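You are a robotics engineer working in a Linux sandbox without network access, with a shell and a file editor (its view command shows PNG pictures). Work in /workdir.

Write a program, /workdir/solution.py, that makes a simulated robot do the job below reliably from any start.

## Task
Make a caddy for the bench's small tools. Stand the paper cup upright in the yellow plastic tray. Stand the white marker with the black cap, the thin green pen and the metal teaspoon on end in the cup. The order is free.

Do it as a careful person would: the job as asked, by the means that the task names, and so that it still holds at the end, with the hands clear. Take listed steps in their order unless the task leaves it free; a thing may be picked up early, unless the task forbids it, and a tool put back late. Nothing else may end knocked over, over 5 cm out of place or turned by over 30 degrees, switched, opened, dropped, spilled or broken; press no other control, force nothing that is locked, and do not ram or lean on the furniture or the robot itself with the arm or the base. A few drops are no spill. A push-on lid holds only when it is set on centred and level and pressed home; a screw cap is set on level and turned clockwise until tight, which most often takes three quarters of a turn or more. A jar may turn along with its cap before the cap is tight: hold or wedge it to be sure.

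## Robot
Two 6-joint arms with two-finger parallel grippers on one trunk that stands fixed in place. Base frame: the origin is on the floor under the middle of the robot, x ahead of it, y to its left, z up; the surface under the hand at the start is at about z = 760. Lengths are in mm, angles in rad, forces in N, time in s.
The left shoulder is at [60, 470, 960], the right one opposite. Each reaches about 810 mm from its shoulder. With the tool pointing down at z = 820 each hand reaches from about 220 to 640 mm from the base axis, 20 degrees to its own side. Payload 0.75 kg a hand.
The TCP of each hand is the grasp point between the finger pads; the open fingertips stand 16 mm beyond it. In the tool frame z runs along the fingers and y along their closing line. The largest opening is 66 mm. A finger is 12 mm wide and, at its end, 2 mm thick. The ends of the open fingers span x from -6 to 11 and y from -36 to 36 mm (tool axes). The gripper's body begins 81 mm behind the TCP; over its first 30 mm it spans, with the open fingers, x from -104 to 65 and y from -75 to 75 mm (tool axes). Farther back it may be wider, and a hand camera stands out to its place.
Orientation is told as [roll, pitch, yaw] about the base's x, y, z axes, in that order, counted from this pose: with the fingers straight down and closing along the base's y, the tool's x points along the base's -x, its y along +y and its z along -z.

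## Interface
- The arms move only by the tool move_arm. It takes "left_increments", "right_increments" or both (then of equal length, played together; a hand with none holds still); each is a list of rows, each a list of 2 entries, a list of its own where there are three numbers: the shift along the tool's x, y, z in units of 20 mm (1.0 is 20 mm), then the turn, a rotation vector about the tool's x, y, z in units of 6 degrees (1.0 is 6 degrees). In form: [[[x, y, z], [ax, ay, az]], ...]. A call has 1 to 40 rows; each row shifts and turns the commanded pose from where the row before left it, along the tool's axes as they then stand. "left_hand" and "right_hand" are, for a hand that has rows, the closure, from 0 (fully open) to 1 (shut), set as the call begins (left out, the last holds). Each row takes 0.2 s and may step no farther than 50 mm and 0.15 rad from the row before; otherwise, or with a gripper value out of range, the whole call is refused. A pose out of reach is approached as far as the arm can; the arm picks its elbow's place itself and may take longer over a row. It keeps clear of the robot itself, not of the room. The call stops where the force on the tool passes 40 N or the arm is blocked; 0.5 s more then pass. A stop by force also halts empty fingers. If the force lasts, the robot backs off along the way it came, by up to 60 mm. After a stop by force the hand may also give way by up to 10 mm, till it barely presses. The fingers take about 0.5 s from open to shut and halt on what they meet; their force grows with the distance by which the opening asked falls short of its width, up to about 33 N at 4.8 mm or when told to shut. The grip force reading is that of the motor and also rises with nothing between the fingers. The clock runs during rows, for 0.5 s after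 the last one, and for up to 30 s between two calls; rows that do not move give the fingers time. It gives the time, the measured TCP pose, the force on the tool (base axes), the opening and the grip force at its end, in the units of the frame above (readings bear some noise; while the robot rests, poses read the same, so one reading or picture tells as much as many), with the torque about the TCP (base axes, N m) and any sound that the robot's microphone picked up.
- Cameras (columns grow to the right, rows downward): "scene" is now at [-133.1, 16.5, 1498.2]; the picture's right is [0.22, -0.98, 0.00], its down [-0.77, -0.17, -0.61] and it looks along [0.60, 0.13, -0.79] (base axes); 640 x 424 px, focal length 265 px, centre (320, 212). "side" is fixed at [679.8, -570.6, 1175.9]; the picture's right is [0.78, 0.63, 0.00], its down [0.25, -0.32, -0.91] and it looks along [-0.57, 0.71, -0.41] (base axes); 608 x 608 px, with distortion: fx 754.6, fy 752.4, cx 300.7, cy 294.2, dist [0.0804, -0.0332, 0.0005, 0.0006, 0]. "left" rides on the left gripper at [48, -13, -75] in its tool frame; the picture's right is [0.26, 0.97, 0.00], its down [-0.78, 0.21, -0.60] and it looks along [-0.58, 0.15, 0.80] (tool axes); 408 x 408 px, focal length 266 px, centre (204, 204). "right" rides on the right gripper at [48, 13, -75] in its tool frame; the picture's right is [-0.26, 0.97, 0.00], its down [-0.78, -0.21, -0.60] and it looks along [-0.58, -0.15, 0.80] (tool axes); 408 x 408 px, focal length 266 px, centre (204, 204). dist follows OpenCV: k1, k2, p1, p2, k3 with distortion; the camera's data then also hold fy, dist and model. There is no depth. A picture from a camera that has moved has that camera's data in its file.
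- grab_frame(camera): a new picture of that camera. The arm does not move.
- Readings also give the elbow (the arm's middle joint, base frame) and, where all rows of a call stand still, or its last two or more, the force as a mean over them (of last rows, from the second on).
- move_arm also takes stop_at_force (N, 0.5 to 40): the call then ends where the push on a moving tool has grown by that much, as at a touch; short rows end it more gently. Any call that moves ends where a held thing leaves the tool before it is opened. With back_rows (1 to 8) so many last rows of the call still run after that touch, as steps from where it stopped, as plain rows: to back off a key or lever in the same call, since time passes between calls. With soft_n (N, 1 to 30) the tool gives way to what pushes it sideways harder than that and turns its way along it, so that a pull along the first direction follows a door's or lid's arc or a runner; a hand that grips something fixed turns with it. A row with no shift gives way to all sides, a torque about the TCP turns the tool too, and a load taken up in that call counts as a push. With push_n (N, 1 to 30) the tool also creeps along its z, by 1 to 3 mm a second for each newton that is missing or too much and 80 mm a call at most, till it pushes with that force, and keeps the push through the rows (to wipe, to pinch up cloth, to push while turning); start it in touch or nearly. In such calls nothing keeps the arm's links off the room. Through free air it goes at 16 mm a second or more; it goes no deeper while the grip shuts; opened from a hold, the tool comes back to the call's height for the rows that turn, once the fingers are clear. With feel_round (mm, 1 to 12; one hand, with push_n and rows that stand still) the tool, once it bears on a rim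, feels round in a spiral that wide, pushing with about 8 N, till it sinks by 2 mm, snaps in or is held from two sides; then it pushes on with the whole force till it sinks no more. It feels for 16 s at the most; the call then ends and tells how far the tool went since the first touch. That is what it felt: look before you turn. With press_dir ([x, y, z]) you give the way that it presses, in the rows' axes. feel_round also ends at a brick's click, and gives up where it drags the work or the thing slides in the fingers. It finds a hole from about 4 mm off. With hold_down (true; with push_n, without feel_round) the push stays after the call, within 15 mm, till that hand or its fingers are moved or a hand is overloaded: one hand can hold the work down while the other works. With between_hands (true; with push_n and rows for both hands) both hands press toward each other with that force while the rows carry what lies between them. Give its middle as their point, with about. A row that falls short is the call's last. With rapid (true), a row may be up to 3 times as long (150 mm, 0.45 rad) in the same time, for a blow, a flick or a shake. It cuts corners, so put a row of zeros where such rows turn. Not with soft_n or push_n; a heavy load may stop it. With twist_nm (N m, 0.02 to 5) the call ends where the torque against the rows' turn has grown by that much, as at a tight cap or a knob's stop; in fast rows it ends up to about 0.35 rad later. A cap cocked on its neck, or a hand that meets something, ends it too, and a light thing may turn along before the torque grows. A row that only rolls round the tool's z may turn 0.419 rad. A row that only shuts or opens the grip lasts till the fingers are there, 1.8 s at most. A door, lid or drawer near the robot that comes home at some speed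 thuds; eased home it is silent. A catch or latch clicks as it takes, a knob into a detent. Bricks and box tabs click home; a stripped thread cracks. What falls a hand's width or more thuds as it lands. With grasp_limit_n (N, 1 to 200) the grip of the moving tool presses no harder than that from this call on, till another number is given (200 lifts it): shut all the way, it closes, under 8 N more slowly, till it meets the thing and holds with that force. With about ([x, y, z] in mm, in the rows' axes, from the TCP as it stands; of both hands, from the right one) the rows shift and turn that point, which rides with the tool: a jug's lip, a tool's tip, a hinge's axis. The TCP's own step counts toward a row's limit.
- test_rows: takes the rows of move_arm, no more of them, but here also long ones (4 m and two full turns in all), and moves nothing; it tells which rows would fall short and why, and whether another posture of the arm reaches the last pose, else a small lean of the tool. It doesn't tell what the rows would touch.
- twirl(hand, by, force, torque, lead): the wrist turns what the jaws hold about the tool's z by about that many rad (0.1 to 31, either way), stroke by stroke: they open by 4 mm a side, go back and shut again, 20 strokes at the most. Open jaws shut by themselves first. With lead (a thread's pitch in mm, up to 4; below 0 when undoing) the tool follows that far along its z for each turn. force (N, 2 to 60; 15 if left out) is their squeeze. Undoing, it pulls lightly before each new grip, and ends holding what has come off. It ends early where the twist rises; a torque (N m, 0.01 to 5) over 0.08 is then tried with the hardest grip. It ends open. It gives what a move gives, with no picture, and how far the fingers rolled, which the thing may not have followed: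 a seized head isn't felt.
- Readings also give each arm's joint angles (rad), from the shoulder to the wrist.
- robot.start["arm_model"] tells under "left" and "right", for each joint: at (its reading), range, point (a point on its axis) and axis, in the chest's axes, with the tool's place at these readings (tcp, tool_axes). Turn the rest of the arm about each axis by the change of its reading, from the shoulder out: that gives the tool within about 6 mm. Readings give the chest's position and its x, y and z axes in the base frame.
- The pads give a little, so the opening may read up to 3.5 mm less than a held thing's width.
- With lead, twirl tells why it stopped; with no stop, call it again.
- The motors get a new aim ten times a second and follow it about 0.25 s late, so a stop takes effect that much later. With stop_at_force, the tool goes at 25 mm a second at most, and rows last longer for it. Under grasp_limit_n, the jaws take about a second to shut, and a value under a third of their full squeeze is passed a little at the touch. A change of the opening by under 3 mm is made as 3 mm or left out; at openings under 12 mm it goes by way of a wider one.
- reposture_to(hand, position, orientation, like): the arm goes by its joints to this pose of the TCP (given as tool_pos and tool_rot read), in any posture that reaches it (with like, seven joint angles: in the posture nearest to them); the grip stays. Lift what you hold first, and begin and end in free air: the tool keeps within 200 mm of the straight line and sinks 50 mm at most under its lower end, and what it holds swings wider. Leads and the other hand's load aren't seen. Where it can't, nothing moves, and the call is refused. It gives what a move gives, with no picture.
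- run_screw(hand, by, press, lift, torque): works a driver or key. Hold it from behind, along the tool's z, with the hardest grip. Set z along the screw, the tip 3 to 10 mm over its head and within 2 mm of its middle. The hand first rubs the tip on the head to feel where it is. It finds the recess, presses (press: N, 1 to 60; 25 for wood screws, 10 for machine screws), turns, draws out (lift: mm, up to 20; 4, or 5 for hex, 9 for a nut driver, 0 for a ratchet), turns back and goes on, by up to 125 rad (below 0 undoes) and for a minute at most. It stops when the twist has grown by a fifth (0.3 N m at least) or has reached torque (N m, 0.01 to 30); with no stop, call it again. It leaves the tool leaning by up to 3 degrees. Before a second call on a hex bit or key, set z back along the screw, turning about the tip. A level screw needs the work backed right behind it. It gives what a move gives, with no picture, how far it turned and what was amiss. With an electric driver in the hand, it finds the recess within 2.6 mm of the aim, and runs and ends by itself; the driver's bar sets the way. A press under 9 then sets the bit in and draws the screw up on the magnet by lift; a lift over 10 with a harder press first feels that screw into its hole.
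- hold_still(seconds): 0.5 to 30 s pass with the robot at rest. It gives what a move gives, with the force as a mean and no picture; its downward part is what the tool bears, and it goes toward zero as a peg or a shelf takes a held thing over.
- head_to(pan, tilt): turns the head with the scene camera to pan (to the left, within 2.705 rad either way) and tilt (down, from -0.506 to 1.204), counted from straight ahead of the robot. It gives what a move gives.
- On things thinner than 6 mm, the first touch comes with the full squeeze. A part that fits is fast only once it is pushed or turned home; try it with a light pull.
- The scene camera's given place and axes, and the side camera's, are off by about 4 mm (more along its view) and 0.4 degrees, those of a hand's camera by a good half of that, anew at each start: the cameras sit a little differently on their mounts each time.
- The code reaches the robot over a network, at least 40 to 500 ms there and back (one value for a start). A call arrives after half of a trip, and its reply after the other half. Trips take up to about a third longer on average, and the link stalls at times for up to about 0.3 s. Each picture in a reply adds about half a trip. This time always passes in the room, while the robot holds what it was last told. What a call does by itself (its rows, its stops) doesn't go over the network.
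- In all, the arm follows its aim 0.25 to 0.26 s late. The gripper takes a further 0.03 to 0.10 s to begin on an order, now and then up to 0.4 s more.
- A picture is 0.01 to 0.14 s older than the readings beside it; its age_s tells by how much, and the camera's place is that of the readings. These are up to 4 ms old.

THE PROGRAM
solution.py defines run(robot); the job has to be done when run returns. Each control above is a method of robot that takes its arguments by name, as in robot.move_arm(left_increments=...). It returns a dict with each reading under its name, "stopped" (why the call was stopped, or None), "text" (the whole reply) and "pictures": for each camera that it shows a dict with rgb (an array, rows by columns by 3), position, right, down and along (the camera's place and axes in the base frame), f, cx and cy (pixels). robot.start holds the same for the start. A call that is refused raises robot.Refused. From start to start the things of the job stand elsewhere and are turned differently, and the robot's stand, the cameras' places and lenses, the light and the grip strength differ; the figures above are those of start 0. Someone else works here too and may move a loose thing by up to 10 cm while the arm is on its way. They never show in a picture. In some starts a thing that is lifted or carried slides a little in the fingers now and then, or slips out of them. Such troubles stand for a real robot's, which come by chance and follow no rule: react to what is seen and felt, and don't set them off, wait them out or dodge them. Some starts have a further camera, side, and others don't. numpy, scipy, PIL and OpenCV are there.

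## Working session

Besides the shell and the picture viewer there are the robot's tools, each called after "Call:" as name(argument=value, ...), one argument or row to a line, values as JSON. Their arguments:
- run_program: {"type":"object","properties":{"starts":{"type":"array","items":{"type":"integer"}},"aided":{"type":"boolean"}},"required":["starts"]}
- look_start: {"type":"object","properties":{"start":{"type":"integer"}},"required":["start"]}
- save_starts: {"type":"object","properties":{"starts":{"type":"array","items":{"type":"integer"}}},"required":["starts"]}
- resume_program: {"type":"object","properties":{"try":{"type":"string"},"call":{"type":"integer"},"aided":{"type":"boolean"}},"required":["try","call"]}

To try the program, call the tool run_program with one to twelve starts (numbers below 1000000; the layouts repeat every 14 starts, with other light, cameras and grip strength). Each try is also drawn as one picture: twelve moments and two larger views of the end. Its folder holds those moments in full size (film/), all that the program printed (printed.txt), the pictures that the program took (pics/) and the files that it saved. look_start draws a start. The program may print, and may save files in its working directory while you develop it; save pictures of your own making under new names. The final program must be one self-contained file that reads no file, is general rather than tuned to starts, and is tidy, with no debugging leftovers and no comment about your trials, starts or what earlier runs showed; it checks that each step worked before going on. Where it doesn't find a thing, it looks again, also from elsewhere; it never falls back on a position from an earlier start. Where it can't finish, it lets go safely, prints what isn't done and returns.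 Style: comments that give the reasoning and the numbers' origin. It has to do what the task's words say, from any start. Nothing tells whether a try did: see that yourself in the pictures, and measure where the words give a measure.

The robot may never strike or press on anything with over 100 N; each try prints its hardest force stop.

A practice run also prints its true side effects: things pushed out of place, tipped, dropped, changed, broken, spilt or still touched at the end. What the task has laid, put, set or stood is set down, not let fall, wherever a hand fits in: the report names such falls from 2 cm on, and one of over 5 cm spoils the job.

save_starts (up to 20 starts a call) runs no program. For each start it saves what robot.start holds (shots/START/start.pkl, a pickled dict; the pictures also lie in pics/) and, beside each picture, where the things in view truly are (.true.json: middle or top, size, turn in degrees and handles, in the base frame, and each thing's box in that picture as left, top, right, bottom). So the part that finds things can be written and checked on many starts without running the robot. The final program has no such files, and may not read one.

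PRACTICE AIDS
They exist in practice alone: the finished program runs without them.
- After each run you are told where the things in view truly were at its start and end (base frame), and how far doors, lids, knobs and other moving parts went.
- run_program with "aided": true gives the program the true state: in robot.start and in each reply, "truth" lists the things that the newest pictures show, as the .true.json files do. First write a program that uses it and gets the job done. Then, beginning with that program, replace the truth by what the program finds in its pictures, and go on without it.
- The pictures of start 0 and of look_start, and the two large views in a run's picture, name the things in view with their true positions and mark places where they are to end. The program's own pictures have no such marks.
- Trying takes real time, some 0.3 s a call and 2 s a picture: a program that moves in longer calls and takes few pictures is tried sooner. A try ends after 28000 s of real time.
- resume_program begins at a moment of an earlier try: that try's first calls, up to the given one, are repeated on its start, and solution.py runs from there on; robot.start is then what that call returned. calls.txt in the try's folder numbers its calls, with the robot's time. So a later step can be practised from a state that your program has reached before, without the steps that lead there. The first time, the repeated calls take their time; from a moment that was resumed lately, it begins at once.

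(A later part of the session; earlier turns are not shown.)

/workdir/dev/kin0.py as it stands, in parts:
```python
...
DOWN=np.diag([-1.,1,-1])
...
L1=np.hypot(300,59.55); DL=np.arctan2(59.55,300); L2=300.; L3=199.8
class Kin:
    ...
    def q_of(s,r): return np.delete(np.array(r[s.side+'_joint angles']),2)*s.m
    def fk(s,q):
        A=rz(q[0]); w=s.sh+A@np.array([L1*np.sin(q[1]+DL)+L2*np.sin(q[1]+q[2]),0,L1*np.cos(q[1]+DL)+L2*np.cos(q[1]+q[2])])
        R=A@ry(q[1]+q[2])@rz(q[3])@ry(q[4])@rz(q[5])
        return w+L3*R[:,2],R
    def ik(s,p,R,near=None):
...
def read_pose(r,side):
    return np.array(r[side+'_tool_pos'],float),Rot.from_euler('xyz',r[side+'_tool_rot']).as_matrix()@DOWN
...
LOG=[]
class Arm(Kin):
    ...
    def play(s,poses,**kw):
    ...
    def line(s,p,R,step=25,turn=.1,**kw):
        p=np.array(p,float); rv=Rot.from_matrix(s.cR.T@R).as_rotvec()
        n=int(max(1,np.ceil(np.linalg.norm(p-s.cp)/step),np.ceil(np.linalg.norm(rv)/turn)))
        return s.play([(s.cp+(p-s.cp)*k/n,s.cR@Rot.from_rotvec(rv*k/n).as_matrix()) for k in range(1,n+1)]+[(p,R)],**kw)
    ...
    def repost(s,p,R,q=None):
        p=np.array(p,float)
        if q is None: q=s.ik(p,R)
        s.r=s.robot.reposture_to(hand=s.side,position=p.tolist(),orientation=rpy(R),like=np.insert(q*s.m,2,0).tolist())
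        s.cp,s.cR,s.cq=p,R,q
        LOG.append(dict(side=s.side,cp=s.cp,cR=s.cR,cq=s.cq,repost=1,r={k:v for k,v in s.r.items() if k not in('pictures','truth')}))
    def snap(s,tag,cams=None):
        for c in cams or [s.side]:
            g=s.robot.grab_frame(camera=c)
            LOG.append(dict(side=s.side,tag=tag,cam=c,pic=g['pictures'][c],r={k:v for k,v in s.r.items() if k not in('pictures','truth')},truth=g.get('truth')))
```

View /workdir/v/a.png

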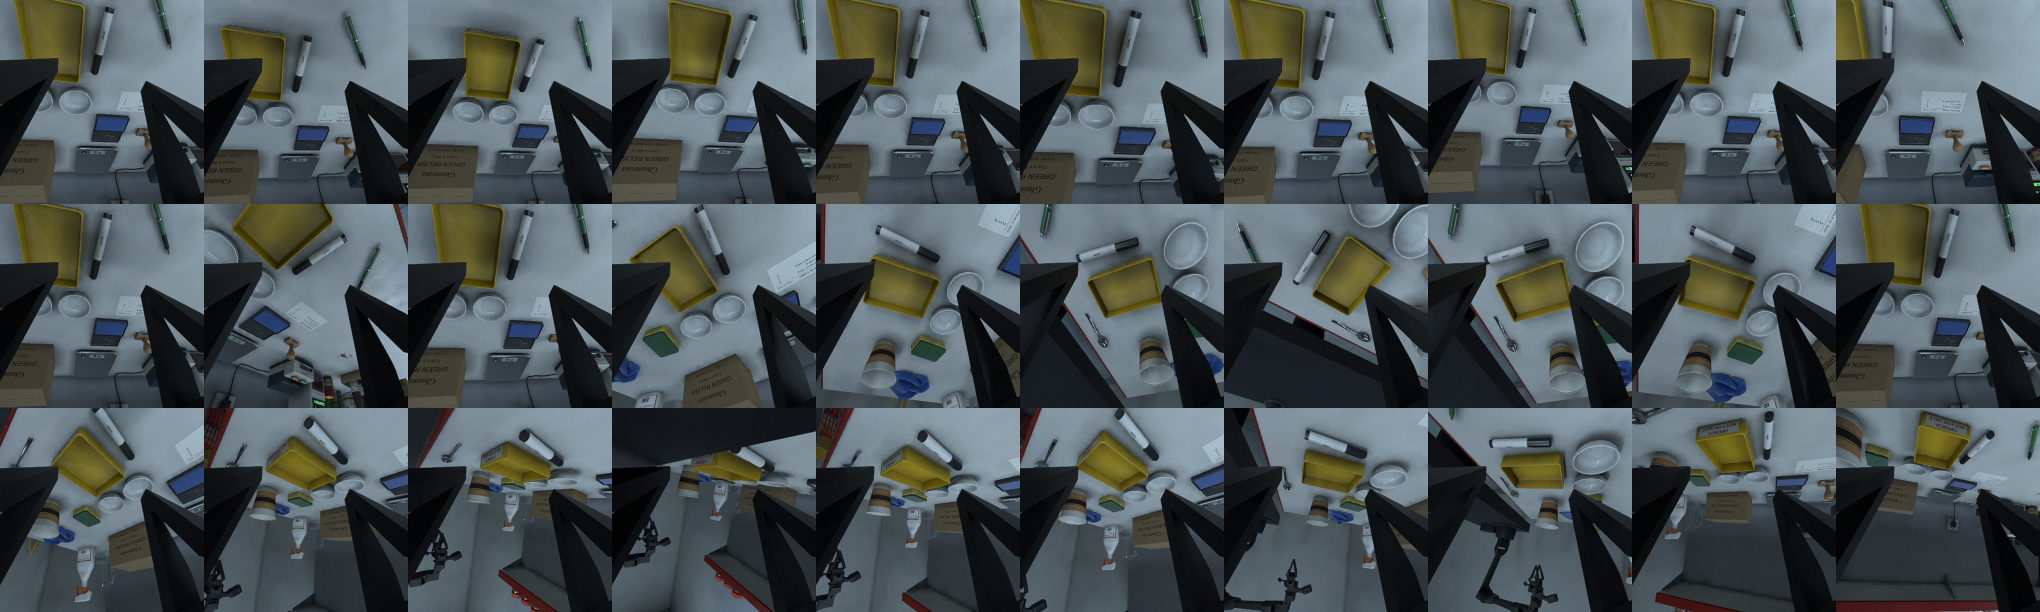

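```bash
cd /workdir; cat > dev/ba.py <<'EOF'
import sys; sys.path.insert(0,'dev')
from kin0 import *
import cv2, itertools
from scipy.optimize import least_squares
from scipy.sparse import lil_matrix
np.set_printoptions(precision=1,suppress=True,linewidth=200)
run=sys.argv[1]; st=int(run.split('start')[1])
L=[e for e in pickle.load(open(run+'/log.pkl','rb')) if 'pic' in e]
S=pickle.load(open(f'shots/{st}/start.pkl','rb'))
for c in('scene','side'): L.append(dict(side=c,tag='fixed',pic=S['pictures'][c]))
def camR(p): 
    R=np.array([p['right'],p['down'],p['along']],float).T; u,_,v=np.linalg.svd(R); return u@v
for e in L:
    p=e['pic']; im=p['rgb']
    if 'dist' in p:
        K=np.array([[p['f'],0,p['cx']-.5],[0,p['fy'],p['cy']-.5],[0,0,1]]); K2=K.copy(); K2[1,1]=p['f']
        im=cv2.undistort(im,K,np.array(p['dist']),None,K2)
    e['g']=cv2.cvtColor(im,cv2.COLOR_RGB2GRAY); e['R']=camR(p); e['t']=np.array(p['position'],float)
    e['K']=np.array([[p['f'],0,p['cx']-.5],[0,p['f'],p['cy']-.5],[0,0,1]])
fm={}
for s in('left','right'):
    m=np.percentile([e['g'] for e in L if e['side']==s],90,axis=0)<50
    fm[s]=cv2.dilate(m.astype('uint8'),np.ones((9,9)))==0
sift=cv2.SIFT_create(contrastThreshold=0.015)
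X0,Y0,sc=150,-400,0.9
for e in L:
    P=e['K']@np.c_[e['R'].T,-e['R'].T@e['t']]
    H=P@np.array([[sc,0,X0],[0,sc,Y0],[0,0,765],[0,0,1]]); 
    uu,vv=np.meshgrid(np.arange(850),np.arange(1100)); q=np.einsum('ij,jkl->ikl',H,np.array([uu,vv,uu*0+1.]))
    mx,my=(q[0]/q[2]).astype('f4'),(q[1]/q[2]).astype('f4')
    g=cv2.remap(e['g'],mx,my,cv2.INTER_CUBIC)
    m=cv2.remap(fm.get(e['side'],np.ones_like(e['g'])).astype('uint8'),mx,my,cv2.INTER_NEAREST)*(q[2]>20)
    m=cv2.erode(m.astype('uint8'),np.ones((9,9)))
    g=np.clip(g*(170/np.percentile(g[m>0],75)),0,255).astype('uint8')
    kp=sift.detect(g,m); kp=list({(round(k.pt[0],1),round(k.pt[1],1)):k for k in kp if k.size<16}.values())
    for k in kp: k.angle=0
    kp,de=sift.compute(g,kp)
    e['rp']=np.array([k.pt for k in kp]); q=np.c_[e['rp'],np.ones(len(kp))]@H.T; e['uv']=q[:,:2]/q[:,2:]; e['de']=de
    e['n']=np.c_[e['uv'],np.ones(len(kp))]@np.linalg.inv(e['K']).T
par={}
def find(a):
    while par.setdefault(a,a)!=a: a=par[a]
    return a
M=[]
for i,j in itertools.combinations(range(len(L)),2):
    a,b=L[i],L[j]
    d=np.sqrt(np.maximum((a['de']**2).sum(1)[:,None]+(b['de']**2).sum(1)[None]-2*a['de']@b['de'].T,0))
    d[np.linalg.norm(a['rp'][:,None]-b['rp'][None],axis=2)>130]=1e4
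    o=np.argsort(d,1)[:,:2]; r=np.arange(len(d))
    ok=(d[r,o[:,0]]<.65*d[r,o[:,1]])&(d[r,o[:,0]]<200)&(d.argmin(0)[o[:,0]]==r)
    ia,ib=r[ok],o[ok,0]
    if len(ia)<12: continue
    E,inl=cv2.findEssentialMat(a['n'][ia,:2],b['n'][ib,:2],np.eye(3),cv2.RANSAC,.999,1./266)
    if inl is None or inl.sum()<12: continue
    for x,y,k in zip(ia,ib,inl[:,0]):
        if k: M.append((d[x,y],(i,x),(j,y)))
mem={}
for _,a,b in sorted(M):
    ra,rb=find(a),find(b)
    if ra==rb: continue
    sa,sb=mem.get(ra,{ra[0]}),mem.get(rb,{rb[0]})
    if sa&sb: continue
    par[ra]=rb; mem[rb]=sa|sb
tr={}
for k in list(par): tr.setdefault(find(k),[]).append(k)
tr=[t for t in tr.values() if len(t)>=4]
ci=np.array([c for t in tr for c,_ in t]); pi=np.array([i for i,t in enumerate(tr) for _ in t]); ob=np.array([L[c]['n'][k,:2] for t in tr for c,k in t])
X=np.array([np.r_[np.median([L[c]['rp'][k] for c,k in t],0)*sc+[X0,Y0],765] for t in tr])
print(len(tr),'tracks',len(ci),'obs',np.bincount(ci,minlength=len(L)))
pickle.dump(dict(L=[{k:v for k,v in e.items() if k in('side','tag','R','t','K','r','pic')} for e in L],ci=ci,pi=pi,ob=ob,X=X),open(run+'/tracks.pkl','wb'))
EOF
cat > dev/ba2.py <<'EOF'
import sys; sys.path.insert(0,'dev')
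from kin0 import *
import scipy.sparse as sp, scipy.sparse.linalg as spl
np.set_printoptions(precision=1,suppress=True,linewidth=200)
run=sys.argv[1]; D=pickle.load(open(run+'/tracks.pkl','rb')); L,ci,pi,ob,X=[D[k] for k in('L','ci','pi','ob','X')]
R0=np.array([e['R'] for e in L]); t0=np.array([e['t'] for e in L]); f=np.array([e['K'][0,0] for e in L]); R=R0.copy(); t=t0.copy(); X0=X.copy()
nc=len(L); npnt=len(X)
sr=np.array([[np.radians(.3)]*3+[3]*3 if e['tag']=='fixed' else [np.radians(4)]*3+[10]*3 for e in L])
def sk(v): z=0*v[:,0]; return np.array([[z,-v[:,2],v[:,1]],[v[:,2],z,-v[:,0]],[-v[:,1],v[:,0],z]]).transpose(2,0,1)
for it in range(60):
    d=X[pi]-t[ci]; q=np.einsum('nij,ni->nj',R[ci],d); r=(q[:,:2]/q[:,2:]-ob)*f[ci,None]
    c=max(0.7,20*.8**it); w=1/np.sqrt(1+(r**2).sum(1)/c**2)/max(.5,c/2)
    w=w*(q[:,2]>20)
    Jq=np.zeros((len(r),2,3)); Jq[:,0,0]=Jq[:,1,1]=1/q[:,2]; Jq[:,:,2]=-q[:,:2]/q[:,2:]**2; Jq*=(f[ci]*w)[:,None,None]
    JX=Jq@R[ci].transpose(0,2,1); Jr=JX@sk(d)
    V=np.concatenate([Jr,-JX,JX],2); cols=np.concatenate([ci[:,None]*6+np.arange(6),nc*6+pi[:,None]*3+np.arange(3)],1)
    J=sp.csr_matrix((V.ravel(),(np.repeat(np.arange(2*len(r)),9),np.repeat(cols,2,0).ravel())),shape=(2*len(r),nc*6+npnt*3))
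    pe=np.r_[np.c_[Rot.from_matrix(R@R0.transpose(0,2,1)).as_rotvec(),t-t0].ravel(),(X-X0).ravel()]; pw=np.r_[1/sr.ravel(),np.tile([1/500,1/500,1/(30 if it<12 else 300)],npnt)]**2
    dx=spl.spsolve((J.T@J+sp.diags(pw)).tocsc(),-(J.T@(r*w[:,None]).ravel()+pw*pe))
    dc=dx[:nc*6].reshape(-1,6); R=Rot.from_rotvec(dc[:,:3]).as_matrix()@R; t=t+dc[:,3:]; X=X+dx[nc*6:].reshape(-1,3)
er=np.linalg.norm(r,axis=1); print('median px',np.median(er))
for i,e in enumerate(L):
    E=R[i]@R0[i].T; rv=np.degrees(Rot.from_matrix(E).as_rotvec()); s=''
    e['Rt'],e['tt']=R[i],t[i]; e['ninl']=((ci==i)&(er<1.5)).sum()
    if e['tag']!='fixed':
        p,RT=read_pose(e['r'],e['side']); s=f"tcp {t[i]+E@(p-t0[i])-p} rot_tool {RT.T@rv} q {np.round(Kin(e['side']).q_of(e['r']),1)}"
    print(e['side'][0],e['tag'],e['ninl'],'rot',rv,'cam',t[i]-t0[i],s)
pickle.dump(dict(L=L,X=X),open(run+'/ba.pkl','wb'))
EOF
time python3 dev/ba.py runs/004_start0 && time python3 dev/ba2.py runs/004_start0
```

```text
960 tracks 7472 obs [317 306 302 292 317 233 325 262 306 136 307 159 300 192  70  23  10  20  65 288 106  15   0   0   6  27   0   1  19  22 259 132 162 201 220 121 213 156 219  75 244  62 205 152  79  19   0  12  82
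 236  93  26   2   0   5  43  12   3  13   0   0   0]
median px 0.29352919789568116
l v0 270 rot [ 2.9 -1.4 -3.6] cam [-0.5  3.4 -6.5] tcp [ 2.2  4.1 -4.5] rot_tool [-3.  -1.5  3.6] q [-0.9  0.3  1.4 -0.   1.5 -0.9]
l v1 260 rot [ 2.6 -1.7 -3.9] cam [-0.   3.2 -5.9] tcp [ 3.2  3.4 -3.8] rot_tool [-2.7 -1.8  3.8] q [-1.   0.2  1.5 -0.   1.4 -1. ]
l v2 249 rot [ 2.5 -2.  -3.4] cam [ 0.4  1.9 -5.2] tcp [ 3.9  2.3 -2.8] rot_tool [-2.5 -2.1  3.4] q [-1.1  0.4  1.3 -0.   1.5 -1.1]
l v3 244 rot [ 2.8 -1.8 -3.1] cam [-0.   2.1 -5.9] tcp [ 3.   3.1 -3.8] rot_tool [-2.8 -1.8  3.1] q [-1.   0.5  1.1 -0.   1.6 -1. ]
l v4 265 rot [ 2.9 -1.3 -3.7] cam [-0.5  3.  -6.6] tcp [ 2.2  3.8 -4.7] rot_tool [-2.9 -1.5  3.6] q [-0.9  0.3  1.4 -0.   1.5 -0.9]
l v5 203 rot [ 2.8 -1.4 -4.3] cam [-1.7  3.  -6.5] tcp [ 1.   3.  -4.7] rot_tool [-2.8 -1.4  4.3] q [-0.9  0.3  1.5 -0.   1.3 -0.9]
l v6 283 rot [ 2.8 -1.3 -3.8] cam [-0.9  3.2 -6.6] tcp [ 2.   3.8 -4.8] rot_tool [-2.9 -1.5  3.6] q [-0.9  0.3  1.4 -0.   1.5 -0.9]
l v7 226 rot [ 2.9 -1.3 -2.9] cam [ 0.7  3.3 -6.1] tcp [ 3.3  4.8 -4.2] rot_tool [-3.  -1.4  2.8] q [-0.9  0.3  1.2 -0.   1.7 -0.9]
l v8 267 rot [ 2.9 -1.4 -3.7] cam [-0.6  3.1 -6.5] tcp [ 2.2  3.8 -4.7] rot_tool [-2.9 -1.5  3.6] q [-0.9  0.3  1.4 -0.   1.5 -0.9]
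l v9 116 rot [ 3.2 -0.7 -4.1] cam [-2.   4.3 -7.7] tcp [-0.   5.2 -6.4] rot_tool [-3.3 -0.8  4. ] q [-0.8  0.1  1.7 -0.   1.4 -0.8]
l v10 269 rot [ 2.9 -1.4 -3.6] cam [-0.4  3.2 -6.4] tcp [ 2.4  4.  -4.5] rot_tool [-2.9 -1.5  3.6] q [-0.9  0.3  1.4 -0.   1.5 -0.9]
l yaw40 138 rot [ 2.9 -1.6 -3.2] cam [-2.   2.4 -7.2] tcp [ 2.4  4.6 -4.3] rot_tool [-1.2 -3.1  3.1] q [-0.9  0.5  1.1 -0.   1.6 -1.6]
l yaw0 253 rot [ 2.8 -1.4 -3.5] cam [-0.7  2.9 -6.8] tcp [ 2.2  3.7 -4.9] rot_tool [-2.9 -1.6  3.4] q [-0.9  0.4  1.3 -0.   1.5 -0.9]
l yaw-40 156 rot [ 3.  -1.2 -3.7] cam [ 1.3  1.5 -5.3] tcp [ 1.7  2.9 -5.4] rot_tool [-3.2  1.   3.5] q [-0.9  0.4  1.3 -0.   1.5 -0.2]
l yaw-80 55 rot [ 3.1 -0.8 -3.6] cam [ 2.5  0.5 -3.9] tcp [ 1.   3.7 -5.9] rot_tool [-1.4  3.   3.5] q [-0.8  0.4  1.3 -0.   1.5  0.6]
l yaw-120 22 rot [ 3.2 -0.8 -3.1] cam [ 1.  -1.3 -3.7] tcp [-0.3  3.8 -6.3] rot_tool [0.9 3.2 3.1] q [-0.8  0.4  1.2  0.   1.5  1.3]
l yaw-160 10 rot [ 3.  -1.5 -3. ] cam [-4.2 -1.  -1.1] tcp [-3.5  5.2 -3.5] rot_tool [2.3 2.5 2.9] q [-0.8  0.5  1.   0.   1.6  2. ]
l yaw-120 19 rot [ 3.6 -0.1 -3.4] cam [ 4.2 -4.1 -3.1] tcp [ 1.8  1.8 -5.8] rot_tool [1.7 3.3 3.3] q [-0.8  0.5  1.2 -0.   1.5  1.3]
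l yaw-80 47 rot [ 3.1 -0.8 -3.6] cam [ 2.3 -0.4 -4.1] tcp [ 0.8  2.9 -6.2] rot_tool [-1.5  3.   3.5] q [-0.8  0.4  1.3  0.   1.5  0.6]
l yaw0 246 rot [ 2.9 -1.5 -3.5] cam [-0.6  3.1 -6.7] tcp [ 2.3  4.1 -4.7] rot_tool [-3.  -1.5  3.4] q [-0.9  0.4  1.3 -0.   1.5 -0.9]
l pit20 85 rot [ 3.4 -2.  -4.1] cam [ 2.5  2.3 -4.4] tcp [ 1.2  2.1 -5.4] rot_tool [-2.2  1.4  5. ] q [-0.9 -0.1  1.9  0.   1.  -0. ]
l pit40 12 rot [ 3.7 -2.6 -4.9] cam [-3.7  0.  -6.1] tcp [-7.6 -3.  -7.4] rot_tool [-0.3  1.4  6.6] q [-0.9 -0.4  2.5 -0.   0.4  0. ]
l pit55 0 rot [0. 0. 0.] cam [0. 0. 0.] tcp [ 0. -0.  0.] rot_tool [0. 0. 0.] q [-0.9 -0.3  2.9 -0.1 -0.4  0. ]
l pit70 0 rot [0. 0. 0.] cam [0. 0. 0.] tcp [0. 0. 0.] rot_tool [0. 0. 0.] q [-0.9  0.1  3.  -0.  -1.1 -0. ]
l pit55 5 rot [ 4.6 -1.6 -4.4] cam [ -7.1 -12.3   2.5] tcp [-11.4 -15.3  -1. ] rot_tool [0.4 2.7 6. ] q [-0.9 -0.4  2.8  0.1  0.  -0.1]
l pit40 22 rot [ 3.6 -2.5 -4.4] cam [-0.7  0.9 -6.4] tcp [-3.4 -1.  -7.6] rot_tool [-1.2  1.4  6. ] q [-0.9 -0.3  2.3 -0.   0.6  0. ]
l az-30 0 rot [0. 0. 0.] cam [0. 0. 0.] tcp [0. 0. 0.] rot_tool [0. 0. 0.] q [-0.2 -0.1  2.2 -0.8  1.   1.7]
l az-60 1 rot [ 3.5  0.2 -4.2] cam [-2.4  2.8 -1.9] tcp [-8.5  6.5 -6.8] rot_tool [3.9 3.3 2.2] q [-0.2  0.4  1.5 -0.7  1.5  1.9]
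l az30 17 rot [ 1.5 -4.3 -3.8] cam [-1.9 -4.5  0.7] tcp [-1.4 -9.3  6.4] rot_tool [-0.  -3.5  4.8] q [-1.6 -0.1  2.2  0.8  1.  -1.7]
l az60 18 rot [ 1.7 -3.7 -3.2] cam [-0.2 -0.3  1.8] tcp [ 2.6 -4.2  7.9] rot_tool [ 1.  -3.9  3.2] q [-1.6  0.4  1.5  0.7  1.5 -1.9]
r v0 215 rot [0.3 1.9 2.4] cam [-0.7 -1.1  5.1] tcp [-2.6  1.3  3.4] rot_tool [-0.3  1.9 -2.4] q [ 1.   0.5  1.1 -0.   1.6  1. ]
r v1 109 rot [0.3 2.2 2.3] cam [-1.3 -2.4  6.4] tcp [-3.6 -0.2  4.6] rot_tool [-0.3  2.1 -2.4] q [ 1.1  0.4  1.2 -0.   1.5  1.1]
r v2 134 rot [0.2 2.1 2.6] cam [-2.8 -2.2  4.1] tcp [-4.9  0.1  2.4] rot_tool [-0.2  2.  -2.6] q [ 1.1  0.6  0.9 -0.   1.7  1.1]
r v3 155 rot [0.3 2.  2.7] cam [-2.4 -1.7  3.7] tcp [-4.4  0.9  2. ] rot_tool [-0.3  1.9 -2.7] q [ 1.1  0.8  0.6 -0.   1.8  1.1]
r v4 182 rot [0.4 2.  2.4] cam [-1.1 -2.   5. ] tcp [-3.1  0.4  3.3] rot_tool [-0.4  1.9 -2.5] q [ 1.   0.5  1.1 -0.   1.6  1. ]
r v5 90 rot [0.4 1.9 2.2] cam [-1.9 -2.7  4.7] tcp [-4.  -0.5  3.1] rot_tool [-0.4  1.9 -2.2] q [ 1.   0.5  1.3 -0.   1.4  1. ]
r v6 168 rot [0.4 2.  2.4] cam [-1.4 -1.7  5.2] tcp [-3.4  0.7  3.6] rot_tool [-0.3  1.9 -2.5] q [ 1.   0.5  1.1 -0.   1.6  1. ]
r v7 126 rot [0.4 1.9 2.7] cam [-0.  -0.9  5.1] tcp [-1.9  1.8  3.5] rot_tool [-0.4  1.8 -2.8] q [ 1.   0.5  0.9 -0.   1.8  1. ]
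r v8 180 rot [0.4 2.  2.4] cam [-1.  -1.5  5.1] tcp [-3.   0.9  3.5] rot_tool [-0.4  1.9 -2.4] q [ 1.   0.5  1.1 -0.   1.6  1. ]
r v9 70 rot [0.5 1.8 2.3] cam [ 1.8 -2.8  6.8] tcp [-0.  -0.4  5.3] rot_tool [-0.4  1.7 -2.4] q [ 0.9  0.2  1.5 -0.   1.4  0.9]
r v10 211 rot [0.4 2.  2.4] cam [-0.6 -1.4  5.4] tcp [-2.7  1.1  3.7] rot_tool [-0.4  2.  -2.4] q [ 1.   0.5  1.1 -0.   1.6  1. ]
r yaw40 60 rot [0.8 2.  2.7] cam [-4.  -1.2  4.3] tcp [-4.7  1.1  2.8] rot_tool [ 0.7  2.  -2.7] q [ 1.   0.7  0.7 -0.   1.8  1.7]
r yaw0 171 rot [0.4 2.  2.5] cam [-1.9 -1.7  4.7] tcp [-3.9  0.8  3.1] rot_tool [-0.3  1.9 -2.6] q [ 1.   0.6  0.9 -0.   1.6  1. ]
r yaw-40 120 rot [0.3 1.8 2.4] cam [ 1.6 -0.7  3.8] tcp [-1.6  1.5  2.6] rot_tool [-1.3  1.1 -2.5] q [ 1.   0.6  1.  -0.   1.6  0.3]
r yaw-80 75 rot [0.4 1.8 2.5] cam [5.1 0.8 3.2] tcp [0.9 2.1 3. ] rot_tool [-1.7 -0.1 -2.6] q [ 0.9  0.5  1.  -0.   1.6 -0.5]
r yaw-120 17 rot [0.7 1.7 2.4] cam [ 6.2  5.4 -1.7] tcp [ 2.   5.7 -0.7] rot_tool [-1.1 -1.4 -2.5] q [ 0.9  0.6  0.9 -0.   1.7 -1.2]
r yaw-160 0 rot [0. 0. 0.] cam [0. 0. 0.] tcp [-0.  0.  0.] rot_tool [0. 0. 0.] q [ 0.9  0.8  0.5 -0.   1.8 -1.9]
r yaw-120 12 rot [0.6 1.6 2.2] cam [4.6 3.7 0.9] tcp [0.8 3.9 1.8] rot_tool [-1.  -1.2 -2.3] q [ 0.9  0.7  0.8  0.   1.7 -1.2]
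r yaw-80 76 rot [0.4 1.7 2.5] cam [4.3 1.4 2.9] tcp [0.2 2.6 2.7] rot_tool [-1.7 -0.1 -2.5] q [ 0.9  0.6  1.  -0.   1.6 -0.5]
r yaw0 193 rot [0.4 1.9 2.6] cam [-1.5 -1.6  3.9] tcp [-3.4  0.9  2.3] rot_tool [-0.4  1.8 -2.6] q [ 1.   0.6  0.9 -0.   1.6  1. ]
r pit20 79 rot [-0.1  1.3  2. ] cam [ 1.4 -0.7  6.7] tcp [-1.8  0.9  5.6] rot_tool [-1.6  0.7 -1.6] q [ 1.   0.2  1.6 -0.   1.1  0. ]
r pit40 23 rot [-0.3  0.9  1.4] cam [ 3.  -7.8 10.3] tcp [ 0.9 -6.6  9.2] rot_tool [-1.3  0.7 -0.8] q [ 1.  -0.1  2.3  0.   0.3 -0. ]
r pit55 2 rot [-0.3  0.   0.2] cam [6.2 0.2 3.9] tcp [6.  0.4 3.5] rot_tool [-0.1  0.3 -0.2] q [ 1.  -0.1  2.7 -0.  -0.4  0. ]
r pit70 0 rot [0. 0. 0.] cam [0. 0. 0.] tcp [-0.  0.  0.] rot_tool [0. 0. 0.] q [ 1.   0.2  2.8 -0.  -0.9  0. ]
r pit55 5 rot [-0.4 -0.2  0.7] cam [4.6 1.8 2.1] tcp [3.8 2.3 1.8] rot_tool [-0.2  0.3 -0.8] q [ 1.  -0.1  2.5 -0.1 -0.   0. ]
r pit40 36 rot [-0.   0.9  1.7] cam [ 2.6 -4.   6.6] tcp [ 0.2 -2.5  5.8] rot_tool [-1.5  0.5 -1. ] q [ 1.  -0.1  2.1  0.   0.6  0. ]
r az-30 11 rot [-1.   2.1  1.1] cam [ 1.1  3.8 -2.2] tcp [-0.5  4.8 -5.6] rot_tool [-0.8  2.3 -0.8] q [ 1.6  0.1  2.  -0.8  0.9  1.5]
r az-60 2 rot [-1.3  3.   2.7] cam [-2.3 -8.7  1.4] tcp [-3.2 -5.5 -2.6] rot_tool [-0.7  2.9 -3. ] q [ 1.6  0.7  1.  -0.7  1.5  1.7]
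r az30 13 rot [-0.2 -1.2  0.9] cam [ 2.5 -2.5  4. ] tcp [ 1.8 -2.4  4. ] rot_tool [ 0.4  0.2 -1.4] q [ 0.5  0.1  2.   0.8  0.9 -1.5]
r az60 0 rot [0. 0. 0.] cam [0. 0. 0.] tcp [ 0.  0. -0.] rot_tool [0. 0. 0.] q [ 0.4  0.7  1.   0.7  1.5 -1.7]
s fixed 0 rot [0. 0. 0.] cam [0. 0. 0.] 
s fixed 0 rot [0. 0. 0.] cam [0. 0. 0.] 
real	0m35.022s
user	0m53.624s
sys	0m3.176s

real	0m21.195s
user	0m20.230s
sys	0m1.106s
```

```bash
cd /workdir; cat > dev/fitoff.py <<'EOF'
import sys; sys.path.insert(0,'dev')
from kin0 import *
from scipy.optimize import least_squares
np.set_printoptions(precision=2,suppress=True,linewidth=200)
run=sys.argv[1]; D=pickle.load(open(run+'/ba.pkl','rb')); L=[e for e in D['L'] if e['tag']!='fixed' and e['ninl']>=17]
K={s:Kin(s) for s in('left','right')}
for e in L:
    k=K[e['side']]; p,R=read_pose(e['r'],e['side']); e['q']=k.ik(p,R,k.q_of(e['r'])); e['mp']=R.T@(e['t']-p); e['mR']=R.T@e['R']
MP={s:np.mean([e['mp'] for e in L if e['side']==s],0) for s in K}; MR={s:Rot.from_matrix([e['mR'] for e in L if e['side']==s]).mean().as_matrix() for s in K}
print(MP,MR, {s:np.std([e['mp'] for e in L if e['side']==s],0) for s in K})
for e in L:
    R=e['R']@MR[e['side']].T; p=e['t']-R@MP[e['side']]; e['q']=K[e['side']].ik(p,R,e['q'])
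def model(x,e,flex):
    o=x[7:][(0 if e['side']=='left' else 15):][:15]; q=e['q']; d=o[:6].copy()
    if flex:
        r2=300*np.sin(q[1]+q[2]); r1=r2+L1*np.sin(q[1]+DL); d[1]+=o[12]*r1/500; d[2]+=o[13]*r2/300; d[4]+=o[14]*np.sin(q[1]+q[2]+q[4])
    p,R=K[e['side']].fk(q+d)
    t=p+R@(MP[e['side']]+o[6:9]); Rc=R@Rot.from_rotvec(o[9:12]).as_matrix()@MR[e['side']]
    G=Rot.from_rotvec(x[:3]).as_matrix(); c=np.array([350,50,1000])
    return c+(1+x[6])*G@(t-c)+x[3:6],G@Rc
def res(x,flex):
    out=[]
    for e in L:
        t,R=model(x,e,flex); w=np.sqrt(min(e['ninl'],150)/150)
        out+=list(w*(t-e['tt'])/.7)+list(w*np.degrees(Rot.from_matrix(R@e['Rt'].T).as_rotvec())/.1)
    pr=np.r_[[.05]*3,[20]*3,.05,np.tile(np.r_[[.1]*6,[2]*3,[.004]*3,[.02]*3],2)]
    return np.r_[out,x/pr]
for flex in(0,1):
    r=least_squares(res,np.zeros(37),args=(flex,),loss='soft_l1',x_scale='jac'); x=r.x
    print('flex',flex,'cost',r.cost,'gauge',np.degrees(x[:3]),x[3:7])
    for i,s in enumerate(K): o=x[7+15*i:][:15]; print(s,'dq deg',np.degrees(o[:6]),'mount',o[6:9],np.degrees(o[9:12]),'flex',np.degrees(o[12:]))
for e in L:
    t,R=model(x,e,flex); o=x[7:][(0 if e['side']=='left' else 15):][:15]
    if e['tag'][0]!='v' or e['tag'] in('v0','v9'): print(e['side'][0],e['tag'],e['ninl'],t-e['tt'],np.degrees(Rot.from_matrix(R@e['Rt'].T).as_rotvec()),'tcperr',K[e['side']].fk(e['q']+o[:6])[0]-K[e['side']].fk(e['q'])[0])
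EOF
python3 dev/fitoff.py runs/004_start0; python3 dev/ba.py runs/004_start14 >/dev/null; python3 dev/ba2.py runs/004_start14 | head -1;  python3 dev/fitoff.py runs/004_start14 | grep -E "flex"
```

```text
{'left': array([ 47.7 , -12.37, -76.43]), 'right': array([ 47.62,  12.62, -74.16])} {'left': array([[ 0.26, -0.78, -0.58],
       [ 0.97,  0.21,  0.15],
       [ 0.  , -0.6 ,  0.8 ]]), 'right': array([[-0.25, -0.78, -0.58],
       [ 0.97, -0.2 , -0.15],
       [ 0.  , -0.6 ,  0.8 ]])} {'left': array([0.42, 0.32, 0.26]), 'right': array([0.32, 0.21, 0.2 ])}
flex 0 cost 28.33362868152473 gauge [-1.11  0.94  0.75] [-0.13 -3.88 -1.04  0.01]
left dq deg [-1.13  0.42  0.08  4.46  1.3   2.72] mount [-1.27  0.64 -0.08] [ 0.1  -0.04  0.  ] flex [ 0. -0.  0.]
right dq deg [ 0.2   0.37 -0.42  1.56 -0.75 -1.55] mount [ 0.   -1.68 -2.72] [0.06 0.11 0.01] flex [0. 0. 0.]
flex 1 cost 28.051527668560567 gauge [-1.11  0.93  0.75] [-0.13 -3.9  -1.05  0.01]
left dq deg [-1.13  0.46 -0.03  4.45  1.29  2.72] mount [-1.28  0.64 -0.15] [ 0.1  -0.04  0.  ] flex [-0.04  0.13 -0.08]
right dq deg [ 0.2   0.4  -0.28  1.56 -0.77 -1.56] mount [-0.02 -1.68 -2.96] [0.05 0.12 0.01] flex [-0.01 -0.14 -0.22]
l v0 270 [ 0.1  -0.1  -0.17] [-0.01  0.    0.01] tcperr [ 3.03  7.2  -2.65]
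l v9 116 [0.7  0.64 0.34] [-0.04  0.05 -0.01] tcperr [ 2.77  8.48 -2.02]
l yaw40 138 [-0.37 -0.46 -0.22] [-0.   -0.03 -0.01] tcperr [ 2.49  6.68 -3.01]
l yaw0 253 [ 0.07 -0.12  0.31] [ 0.01  0.03 -0.01] tcperr [ 2.73  7.01 -2.73]
l yaw-40 156 [0.08 0.54 0.22] [-0.07  0.04  0.02] tcperr [ 2.62  7.27 -2.57]
l yaw-80 55 [-0.34 -0.33 -0.01] [ 0.03 -0.04  0.07] tcperr [ 2.14  7.37 -2.68]
l yaw-120 22 [ 0.31 -0.6  -0.05] [ 0.11  0.03 -0.21] tcperr [ 1.63  7.16 -2.9 ]
l yaw-120 19 [-3.13  1.82 -0.73] [-0.32 -0.55 -0.03] tcperr [ 1.51  7.19 -2.83]
l yaw-80 47 [-0.19  0.42  0.18] [-0.02  0.02  0.01] tcperr [ 2.06  7.37 -2.63]
l yaw0 246 [ 0.14 -0.21  0.13] [-0.    0.04 -0.01] tcperr [ 2.82  7.03 -2.76]
l pit20 85 [-0.2   0.08 -0.37] [-0.01 -0.03  0.03] tcperr [ 2.6   6.27 -3.63]
l pit40 22 [0.67 0.67 0.75] [-0.06  0.17 -0.11] tcperr [-0.14  4.19 -4.55]
l az30 17 [ 2.99 -0.03  1.09] [ 0.14  0.25 -0.13] tcperr [ 3.77 -3.75  6.39]
l az60 18 [-0.31 -4.1   3.23] [0.03 0.22 0.14] tcperr [ 3.11 -1.91  7.43]
r v0 215 [-0.14 -0.37  0.09] [ 0.05 -0.01  0.02] tcperr [-3.84  7.2  -1.97]
r v9 70 [-0.22  1.2   0.35] [-0.   -0.07 -0.12] tcperr [-2.52  7.55 -1.55]
r yaw40 60 [-0.13  1.   -1.04] [-0.31 -0.06  0.06] tcperr [-4.18  6.94 -2.36]
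r yaw0 171 [ 0.33  0.02 -0.49] [-0.   -0.02 -0.02] tcperr [-4.09  7.04 -2.27]
r yaw-40 120 [ 0.16 -0.32  0.4 ] [ 0.04  0.07 -0.01] tcperr [-3.68  7.26 -2.15]
r yaw-80 75 [-0.99  0.46 -0.19] [-0.03 -0.11 -0.09] tcperr [-3.25  7.47 -2.13]
r yaw-120 17 [-1.63 -0.99  3.23] [-0.27 -0.17  0.17] tcperr [-3.09  7.55 -2.22]
r yaw-80 76 [-0.19 -0.11  0.  ] [-0.01 -0.05 -0.02] tcperr [-3.24  7.47 -2.16]
r yaw0 193 [0.33 0.19 0.57] [ 0.    0.06 -0.02] tcperr [-3.98  7.14 -2.13]
r pit20 79 [ 0.86 -0.84 -0.39] [0.12 0.11 0.04] tcperr [-3.37  6.77 -0.69]
r pit40 23 [-0.15  2.26 -1.67] [ 0.01 -0.11 -0.19] tcperr [-0.65  4.6   0.74]
r pit40 36 [0.06 0.13 1.53] [-0.09  0.11 -0.08] tcperr [-1.82  5.56  0.38]
median px 0.3211100651800296
flex 0 cost 50.842285919862135 gauge [-0.21  0.52  0.55] [ 1.52 -1.17  1.56  0.  ]
left dq deg [-1.23  0.64  0.01  4.39  1.23  3.18] mount [-4.89 -0.78  4.2 ] [-0.03 -0.12  0.02] flex [ 0.  0. -0.]
right dq deg [ 0.13 -0.09 -0.28  1.65 -0.43 -0.97] mount [ 4.56 -0.23 -2.95] [-0.13 -0.14  0.01] flex [0. 0. 0.]
flex 1 cost 50.36158397800463 gauge [-0.19  0.52  0.55] [ 1.52 -0.87  1.49  0.  ]
left dq deg [-1.25  0.83 -0.18  4.38  1.22  3.17] mount [-4.9  -0.82  4.07] [-0.03 -0.12  0.02] flex [-0.18  0.15 -0.08]
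right dq deg [ 0.12 -0.38 -0.14  1.62 -0.41 -0.98] mount [ 4.58 -0.22 -2.84] [-0.14 -0.12  0.01] flex [ 0.24 -0.09 -0.14]
```

```bash
cd /workdir; cat > dev/lag.py <<'EOF'
import sys; sys.path.insert(0,'dev')
from kin0 import *
np.set_printoptions(precision=1,suppress=True,linewidth=200)
for run in sys.argv[1:]:
  L=pickle.load(open(run+'/log.pkl','rb'))
  for side in('left','right'):
    k=Kin(side); prev=None; rows=[]
    for e in L:
        if 'cq' in e and e['side']==side:
            p,R=read_pose(e['r'],side); q=k.ik(p,R,e['cq'])
            if prev is not None and np.abs(q-e['cq']).max()<.07: rows.append((q,(q-e['cq'])*1000,q-prev))
            prev=q
    q,E,M=map(np.array,zip(*rows))
    s3=np.hypot(*np.array([k.fk(x)[1][:2,2] for x in q]).T)
    r2=np.sin(q[:,1]+q[:,2]); r1=np.sin(q[:,1]+DL)
    for j in range(6):
        out=[]
        for sg in(1,-1):
            ok=M[:,j]*sg>.02
            if ok.sum()<2: continue
            if j==1:
                A=np.c_[np.ones(len(q)),r1][ok]; c=np.linalg.lstsq(A,E[ok,j],rcond=None)[0]; out.append(f'{sg:+d}: {c} sd {np.std(A@c-E[ok,j]):.1f}')
            else: out.append(f'{sg:+d}: {E[ok,j].mean():.1f} sd {E[ok,j].std():.1f}')
        print(run[-7:],side,j,out)
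EOF
python3 dev/lag.py runs/004_start0 runs/004_start14
cat > dev/exp2.py <<'EOF'
def run(robot):
    D=np.radians
    a=Arm(robot,'right'); o=Arm(robot,'left')
    try:
        o.repost([300,550,1050],DOWN)
        S=robot.start['pictures']['side']; al=np.array(S['along']); dn=np.array(S['down']); rt=np.array(S['right'])
        p=np.array(S['position'])+al*400+dn*70
        for name,R in [('x+',np.c_[al,np.cross(dn,al),dn]),('y+',np.c_[np.cross(al,dn),al,dn]),('y-',np.c_[-np.cross(al,dn),-al,dn]),('x-',np.c_[-al,-np.cross(dn,al),dn])]:
            R=Rot.from_matrix(R).as_matrix()
            try: a.repost(p,R)
            except robot.Refused as e: print(name,e); continue
            for h in (0,0.8):
                a.play([(a.cp,a.cR)]*4,right_hand=h); a.snap(name+str(h),['side','right'])
        a.repost([300,-550,1050],DOWN)
        for h in (0,.25,.5,.75,1):
            a.play([(a.cp,a.cR)]*4,right_hand=h); o.play([(o.cp,o.cR)]*4,left_hand=h); a.snap('h'+str(h)); o.snap('h'+str(h))
        a.snap('park',['scene'])
    finally:
        pickle.dump(LOG,open('log.pkl','wb'))
EOF
cat dev/kin0.py dev/exp2.py > solution.py
```

```text
_start0 left 0 ['+1: -3.5 sd 1.6', '-1: 2.3 sd 1.3']
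_start0 left 1 ['+1: [-1.5  8.2] sd 3.7', '-1: [27.1 31.5] sd 1.5']
_start0 left 2 ['+1: -5.1 sd 1.8', '-1: 17.9 sd 5.4']
_start0 left 3 ['+1: -4.1 sd 4.9', '-1: -10.9 sd 29.5']
_start0 left 4 ['+1: -6.5 sd 2.4', '-1: 5.9 sd 3.2']
_start0 left 5 ['+1: -1.3 sd 12.3', '-1: 4.9 sd 1.5']
_start0 right 0 ['+1: -2.2 sd 1.8', '-1: 3.0 sd 1.4']
_start0 right 1 ['+1: [2.9 4.2] sd 4.0', '-1: [27.9 26.6] sd 1.9']
_start0 right 2 ['+1: -0.0 sd 4.0', '-1: 15.1 sd 7.6']
_start0 right 3 ['+1: -4.8 sd 3.7', '-1: -1.2 sd 8.7']
_start0 right 4 ['+1: -5.5 sd 5.5', '-1: 2.5 sd 4.0']
_start0 right 5 ['+1: -2.4 sd 5.0', '-1: 5.0 sd 2.0']
start14 left 0 ['+1: -2.9 sd 1.9', '-1: 2.7 sd 1.6']
start14 left 1 ['+1: [-2.9 14.3] sd 3.6', '-1: [34.3 13.2] sd 3.4']
start14 left 2 ['+1: -3.8 sd 4.7', '-1: 15.5 sd 5.2']
start14 left 3 ['+1: 5.9 sd 13.9', '-1: -0.2 sd 11.5']
start14 left 4 ['+1: -3.6 sd 4.0', '-1: 4.0 sd 5.0']
start14 left 5 ['+1: -4.1 sd 7.5', '-1: 2.0 sd 7.3']
start14 right 0 ['+1: -1.5 sd 2.1', '-1: 2.9 sd 1.0']
start14 right 1 ['+1: [0.7 5.2] sd 7.1', '-1: [25.9 24.6] sd 4.4']
start14 right 2 ['+1: 3.3 sd 7.5', '-1: 14.1 sd 14.1']
start14 right 3 ['+1: -2.2 sd 5.9', '-1: 0.7 sd 5.2']
start14 right 4 ['+1: -4.0 sd 7.4', '-1: 1.7 sd 3.9']
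start14 right 5 ['+1: -3.2 sd 2.3', '-1: 5.2 sd 2.3']
```

Call:
run_program(
  starts=[0],
)

```text
start 0: the program ran to its end; ended at 56 s after 51 calls; force stops 0; side effects: none; picture: runs/005_start0/film.png
truly, at the start (base frame, mm): paper cup middle [390.0, -163.0, 816.0], turned 26.0 degrees; tester tray top [380.0, 50.0, 764.0], turned -90.0 degrees; marker pen middle [370.0, 143.0, 769.0], turned -4.0 degrees; paper cup top [390.0, -163.0, 765.0], turned 26.0 degrees; pen middle [305.0, 258.0, 765.0], turned 42.0 degrees; teaspoon middle [251.0, -58.0, 767.0], turned -89.0 degrees; tray for opened packs middle [380.0, 50.0, 777.0], turned -90.0 degrees; tasting dish middle [520.0, 100.0, 775.0], turned -90.0 degrees; tasting dish middle [520.0, 0.0, 775.0], turned -90.0 degrees; stock card middle [520.0, 290.0, 760.0], turned -87.0 degrees; sponge middle [520.0, -120.0, 776.0]; ink pad middle [650.0, 220.0, 768.0], turned -90.0 degrees
truly, at the end (base frame, mm): paper cup middle [387.0, -109.0, 816.0], turned 25.0 degrees; tester tray top [380.0, 50.0, 764.0], turned -90.0 degrees; marker pen middle [370.0, 143.0, 769.0], turned -4.0 degrees; paper cup top [387.0, -109.0, 765.0], turned 25.0 degrees; pen middle [305.0, 258.0, 765.0], turned 42.0 degrees; teaspoon middle [251.0, -58.0, 767.0], turned -89.0 degrees; microfibre cloth middle [529.0, -349.0, 773.0], its own corners [[539.0, -280.0, 763.0], [608.0, -376.0, 774.0], [535.0, -463.0, 778.0], [415.0, -302.0, 763.0]], 56% lying open; mint dip jar middle [537.0, 842.0, 814.0], turned -58.0 degrees; stock card middle [520.0, 290.0, 760.0], turned -87.0 degrees
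truly, parts that move: relish carton front flap turns from 0 (shut) to 150 (open) degrees: -0 at the start, -0 to -0 on the way, -0 at the end; relish carton back flap turns from 0 (shut) to 150 (open) degrees: -0 at the start, -0 to -0 on the way, -0 at the end; spray bottle trigger turns from 0 (shut) to 20 (open) degrees: -0 at the start, -0 to -0 on the way, -0 at the end; relish carton right flap turns from 0 (shut) to 150 (open) degrees: -0 at the start, -0 to -0 on the way, -0 at the end
```

```bash
cd /workdir; cat runs/005_start0/printed.txt; cat > dev/grip.py <<'EOF'
import sys; sys.path.insert(0,'dev')
from kin0 import *
import cv2
L=[e for e in pickle.load(open('runs/005_start0/log.pkl','rb')) if 'pic' in e]
k=Kin('right'); off=np.radians([.2,.37,-.42,1.56,-.75,-1.55])
out=[]
for e in L:
    if e['cam']!='side' or e['tag'] not in('x+0','y+0.8','x+0.8'): continue
    p,R=k.fk(k.q_of(e['r'])+off); P=e['pic']; C=np.array([P['right'],P['down'],P['along']]); print(e['tag'],e['r']['right_opening'])
    ax=1 if e['tag'][0]=='x' else 0
    u,z=np.meshgrid(np.arange(-120,90,.33),np.arange(-210,30,.33)); X=np.zeros(u.shape+(3,)); X[...,ax]=u; X[...,2]=z
    q=(X@R.T+p-P['position'])@C.T; n=q[...,:2]/q[...,2:]; r2=(n**2).sum(-1,keepdims=True); n=n*(1+P['dist'][0]*r2+P['dist'][1]*r2*r2)
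    im=cv2.remap(P['rgb'][:,:,::-1],(n[...,0]*P['f']+P['cx']-.5).astype('f4'),(n[...,1]*P['fy']+P['cy']-.5).astype('f4'),cv2.INTER_CUBIC)
    im=(255*(im/255.)**.5).astype('uint8')
    for v in range(-120,90,20): cv2.line(im,(int((v+120)/.33),0),(int((v+120)/.33),999),(0,200,200) if v else (0,0,255),1); cv2.putText(im,str(v),(int((v+120)/.33),12),0,.4,(0,255,255))
    for v in range(-200,30,20): cv2.line(im,(0,int((v+210)/.33)),(999,int((v+210)/.33)),(0,200,200) if v else (0,0,255),1); cv2.putText(im,str(v),(0,int((v+210)/.33)),0,.4,(0,255,255))
    out.append(im)
cv2.imwrite('v/a.png',np.hstack(out))
EOF
python3 dev/grip.py
```

```text
x+0 66.0
x+0.8 13.0
y+0.8 13.0
```

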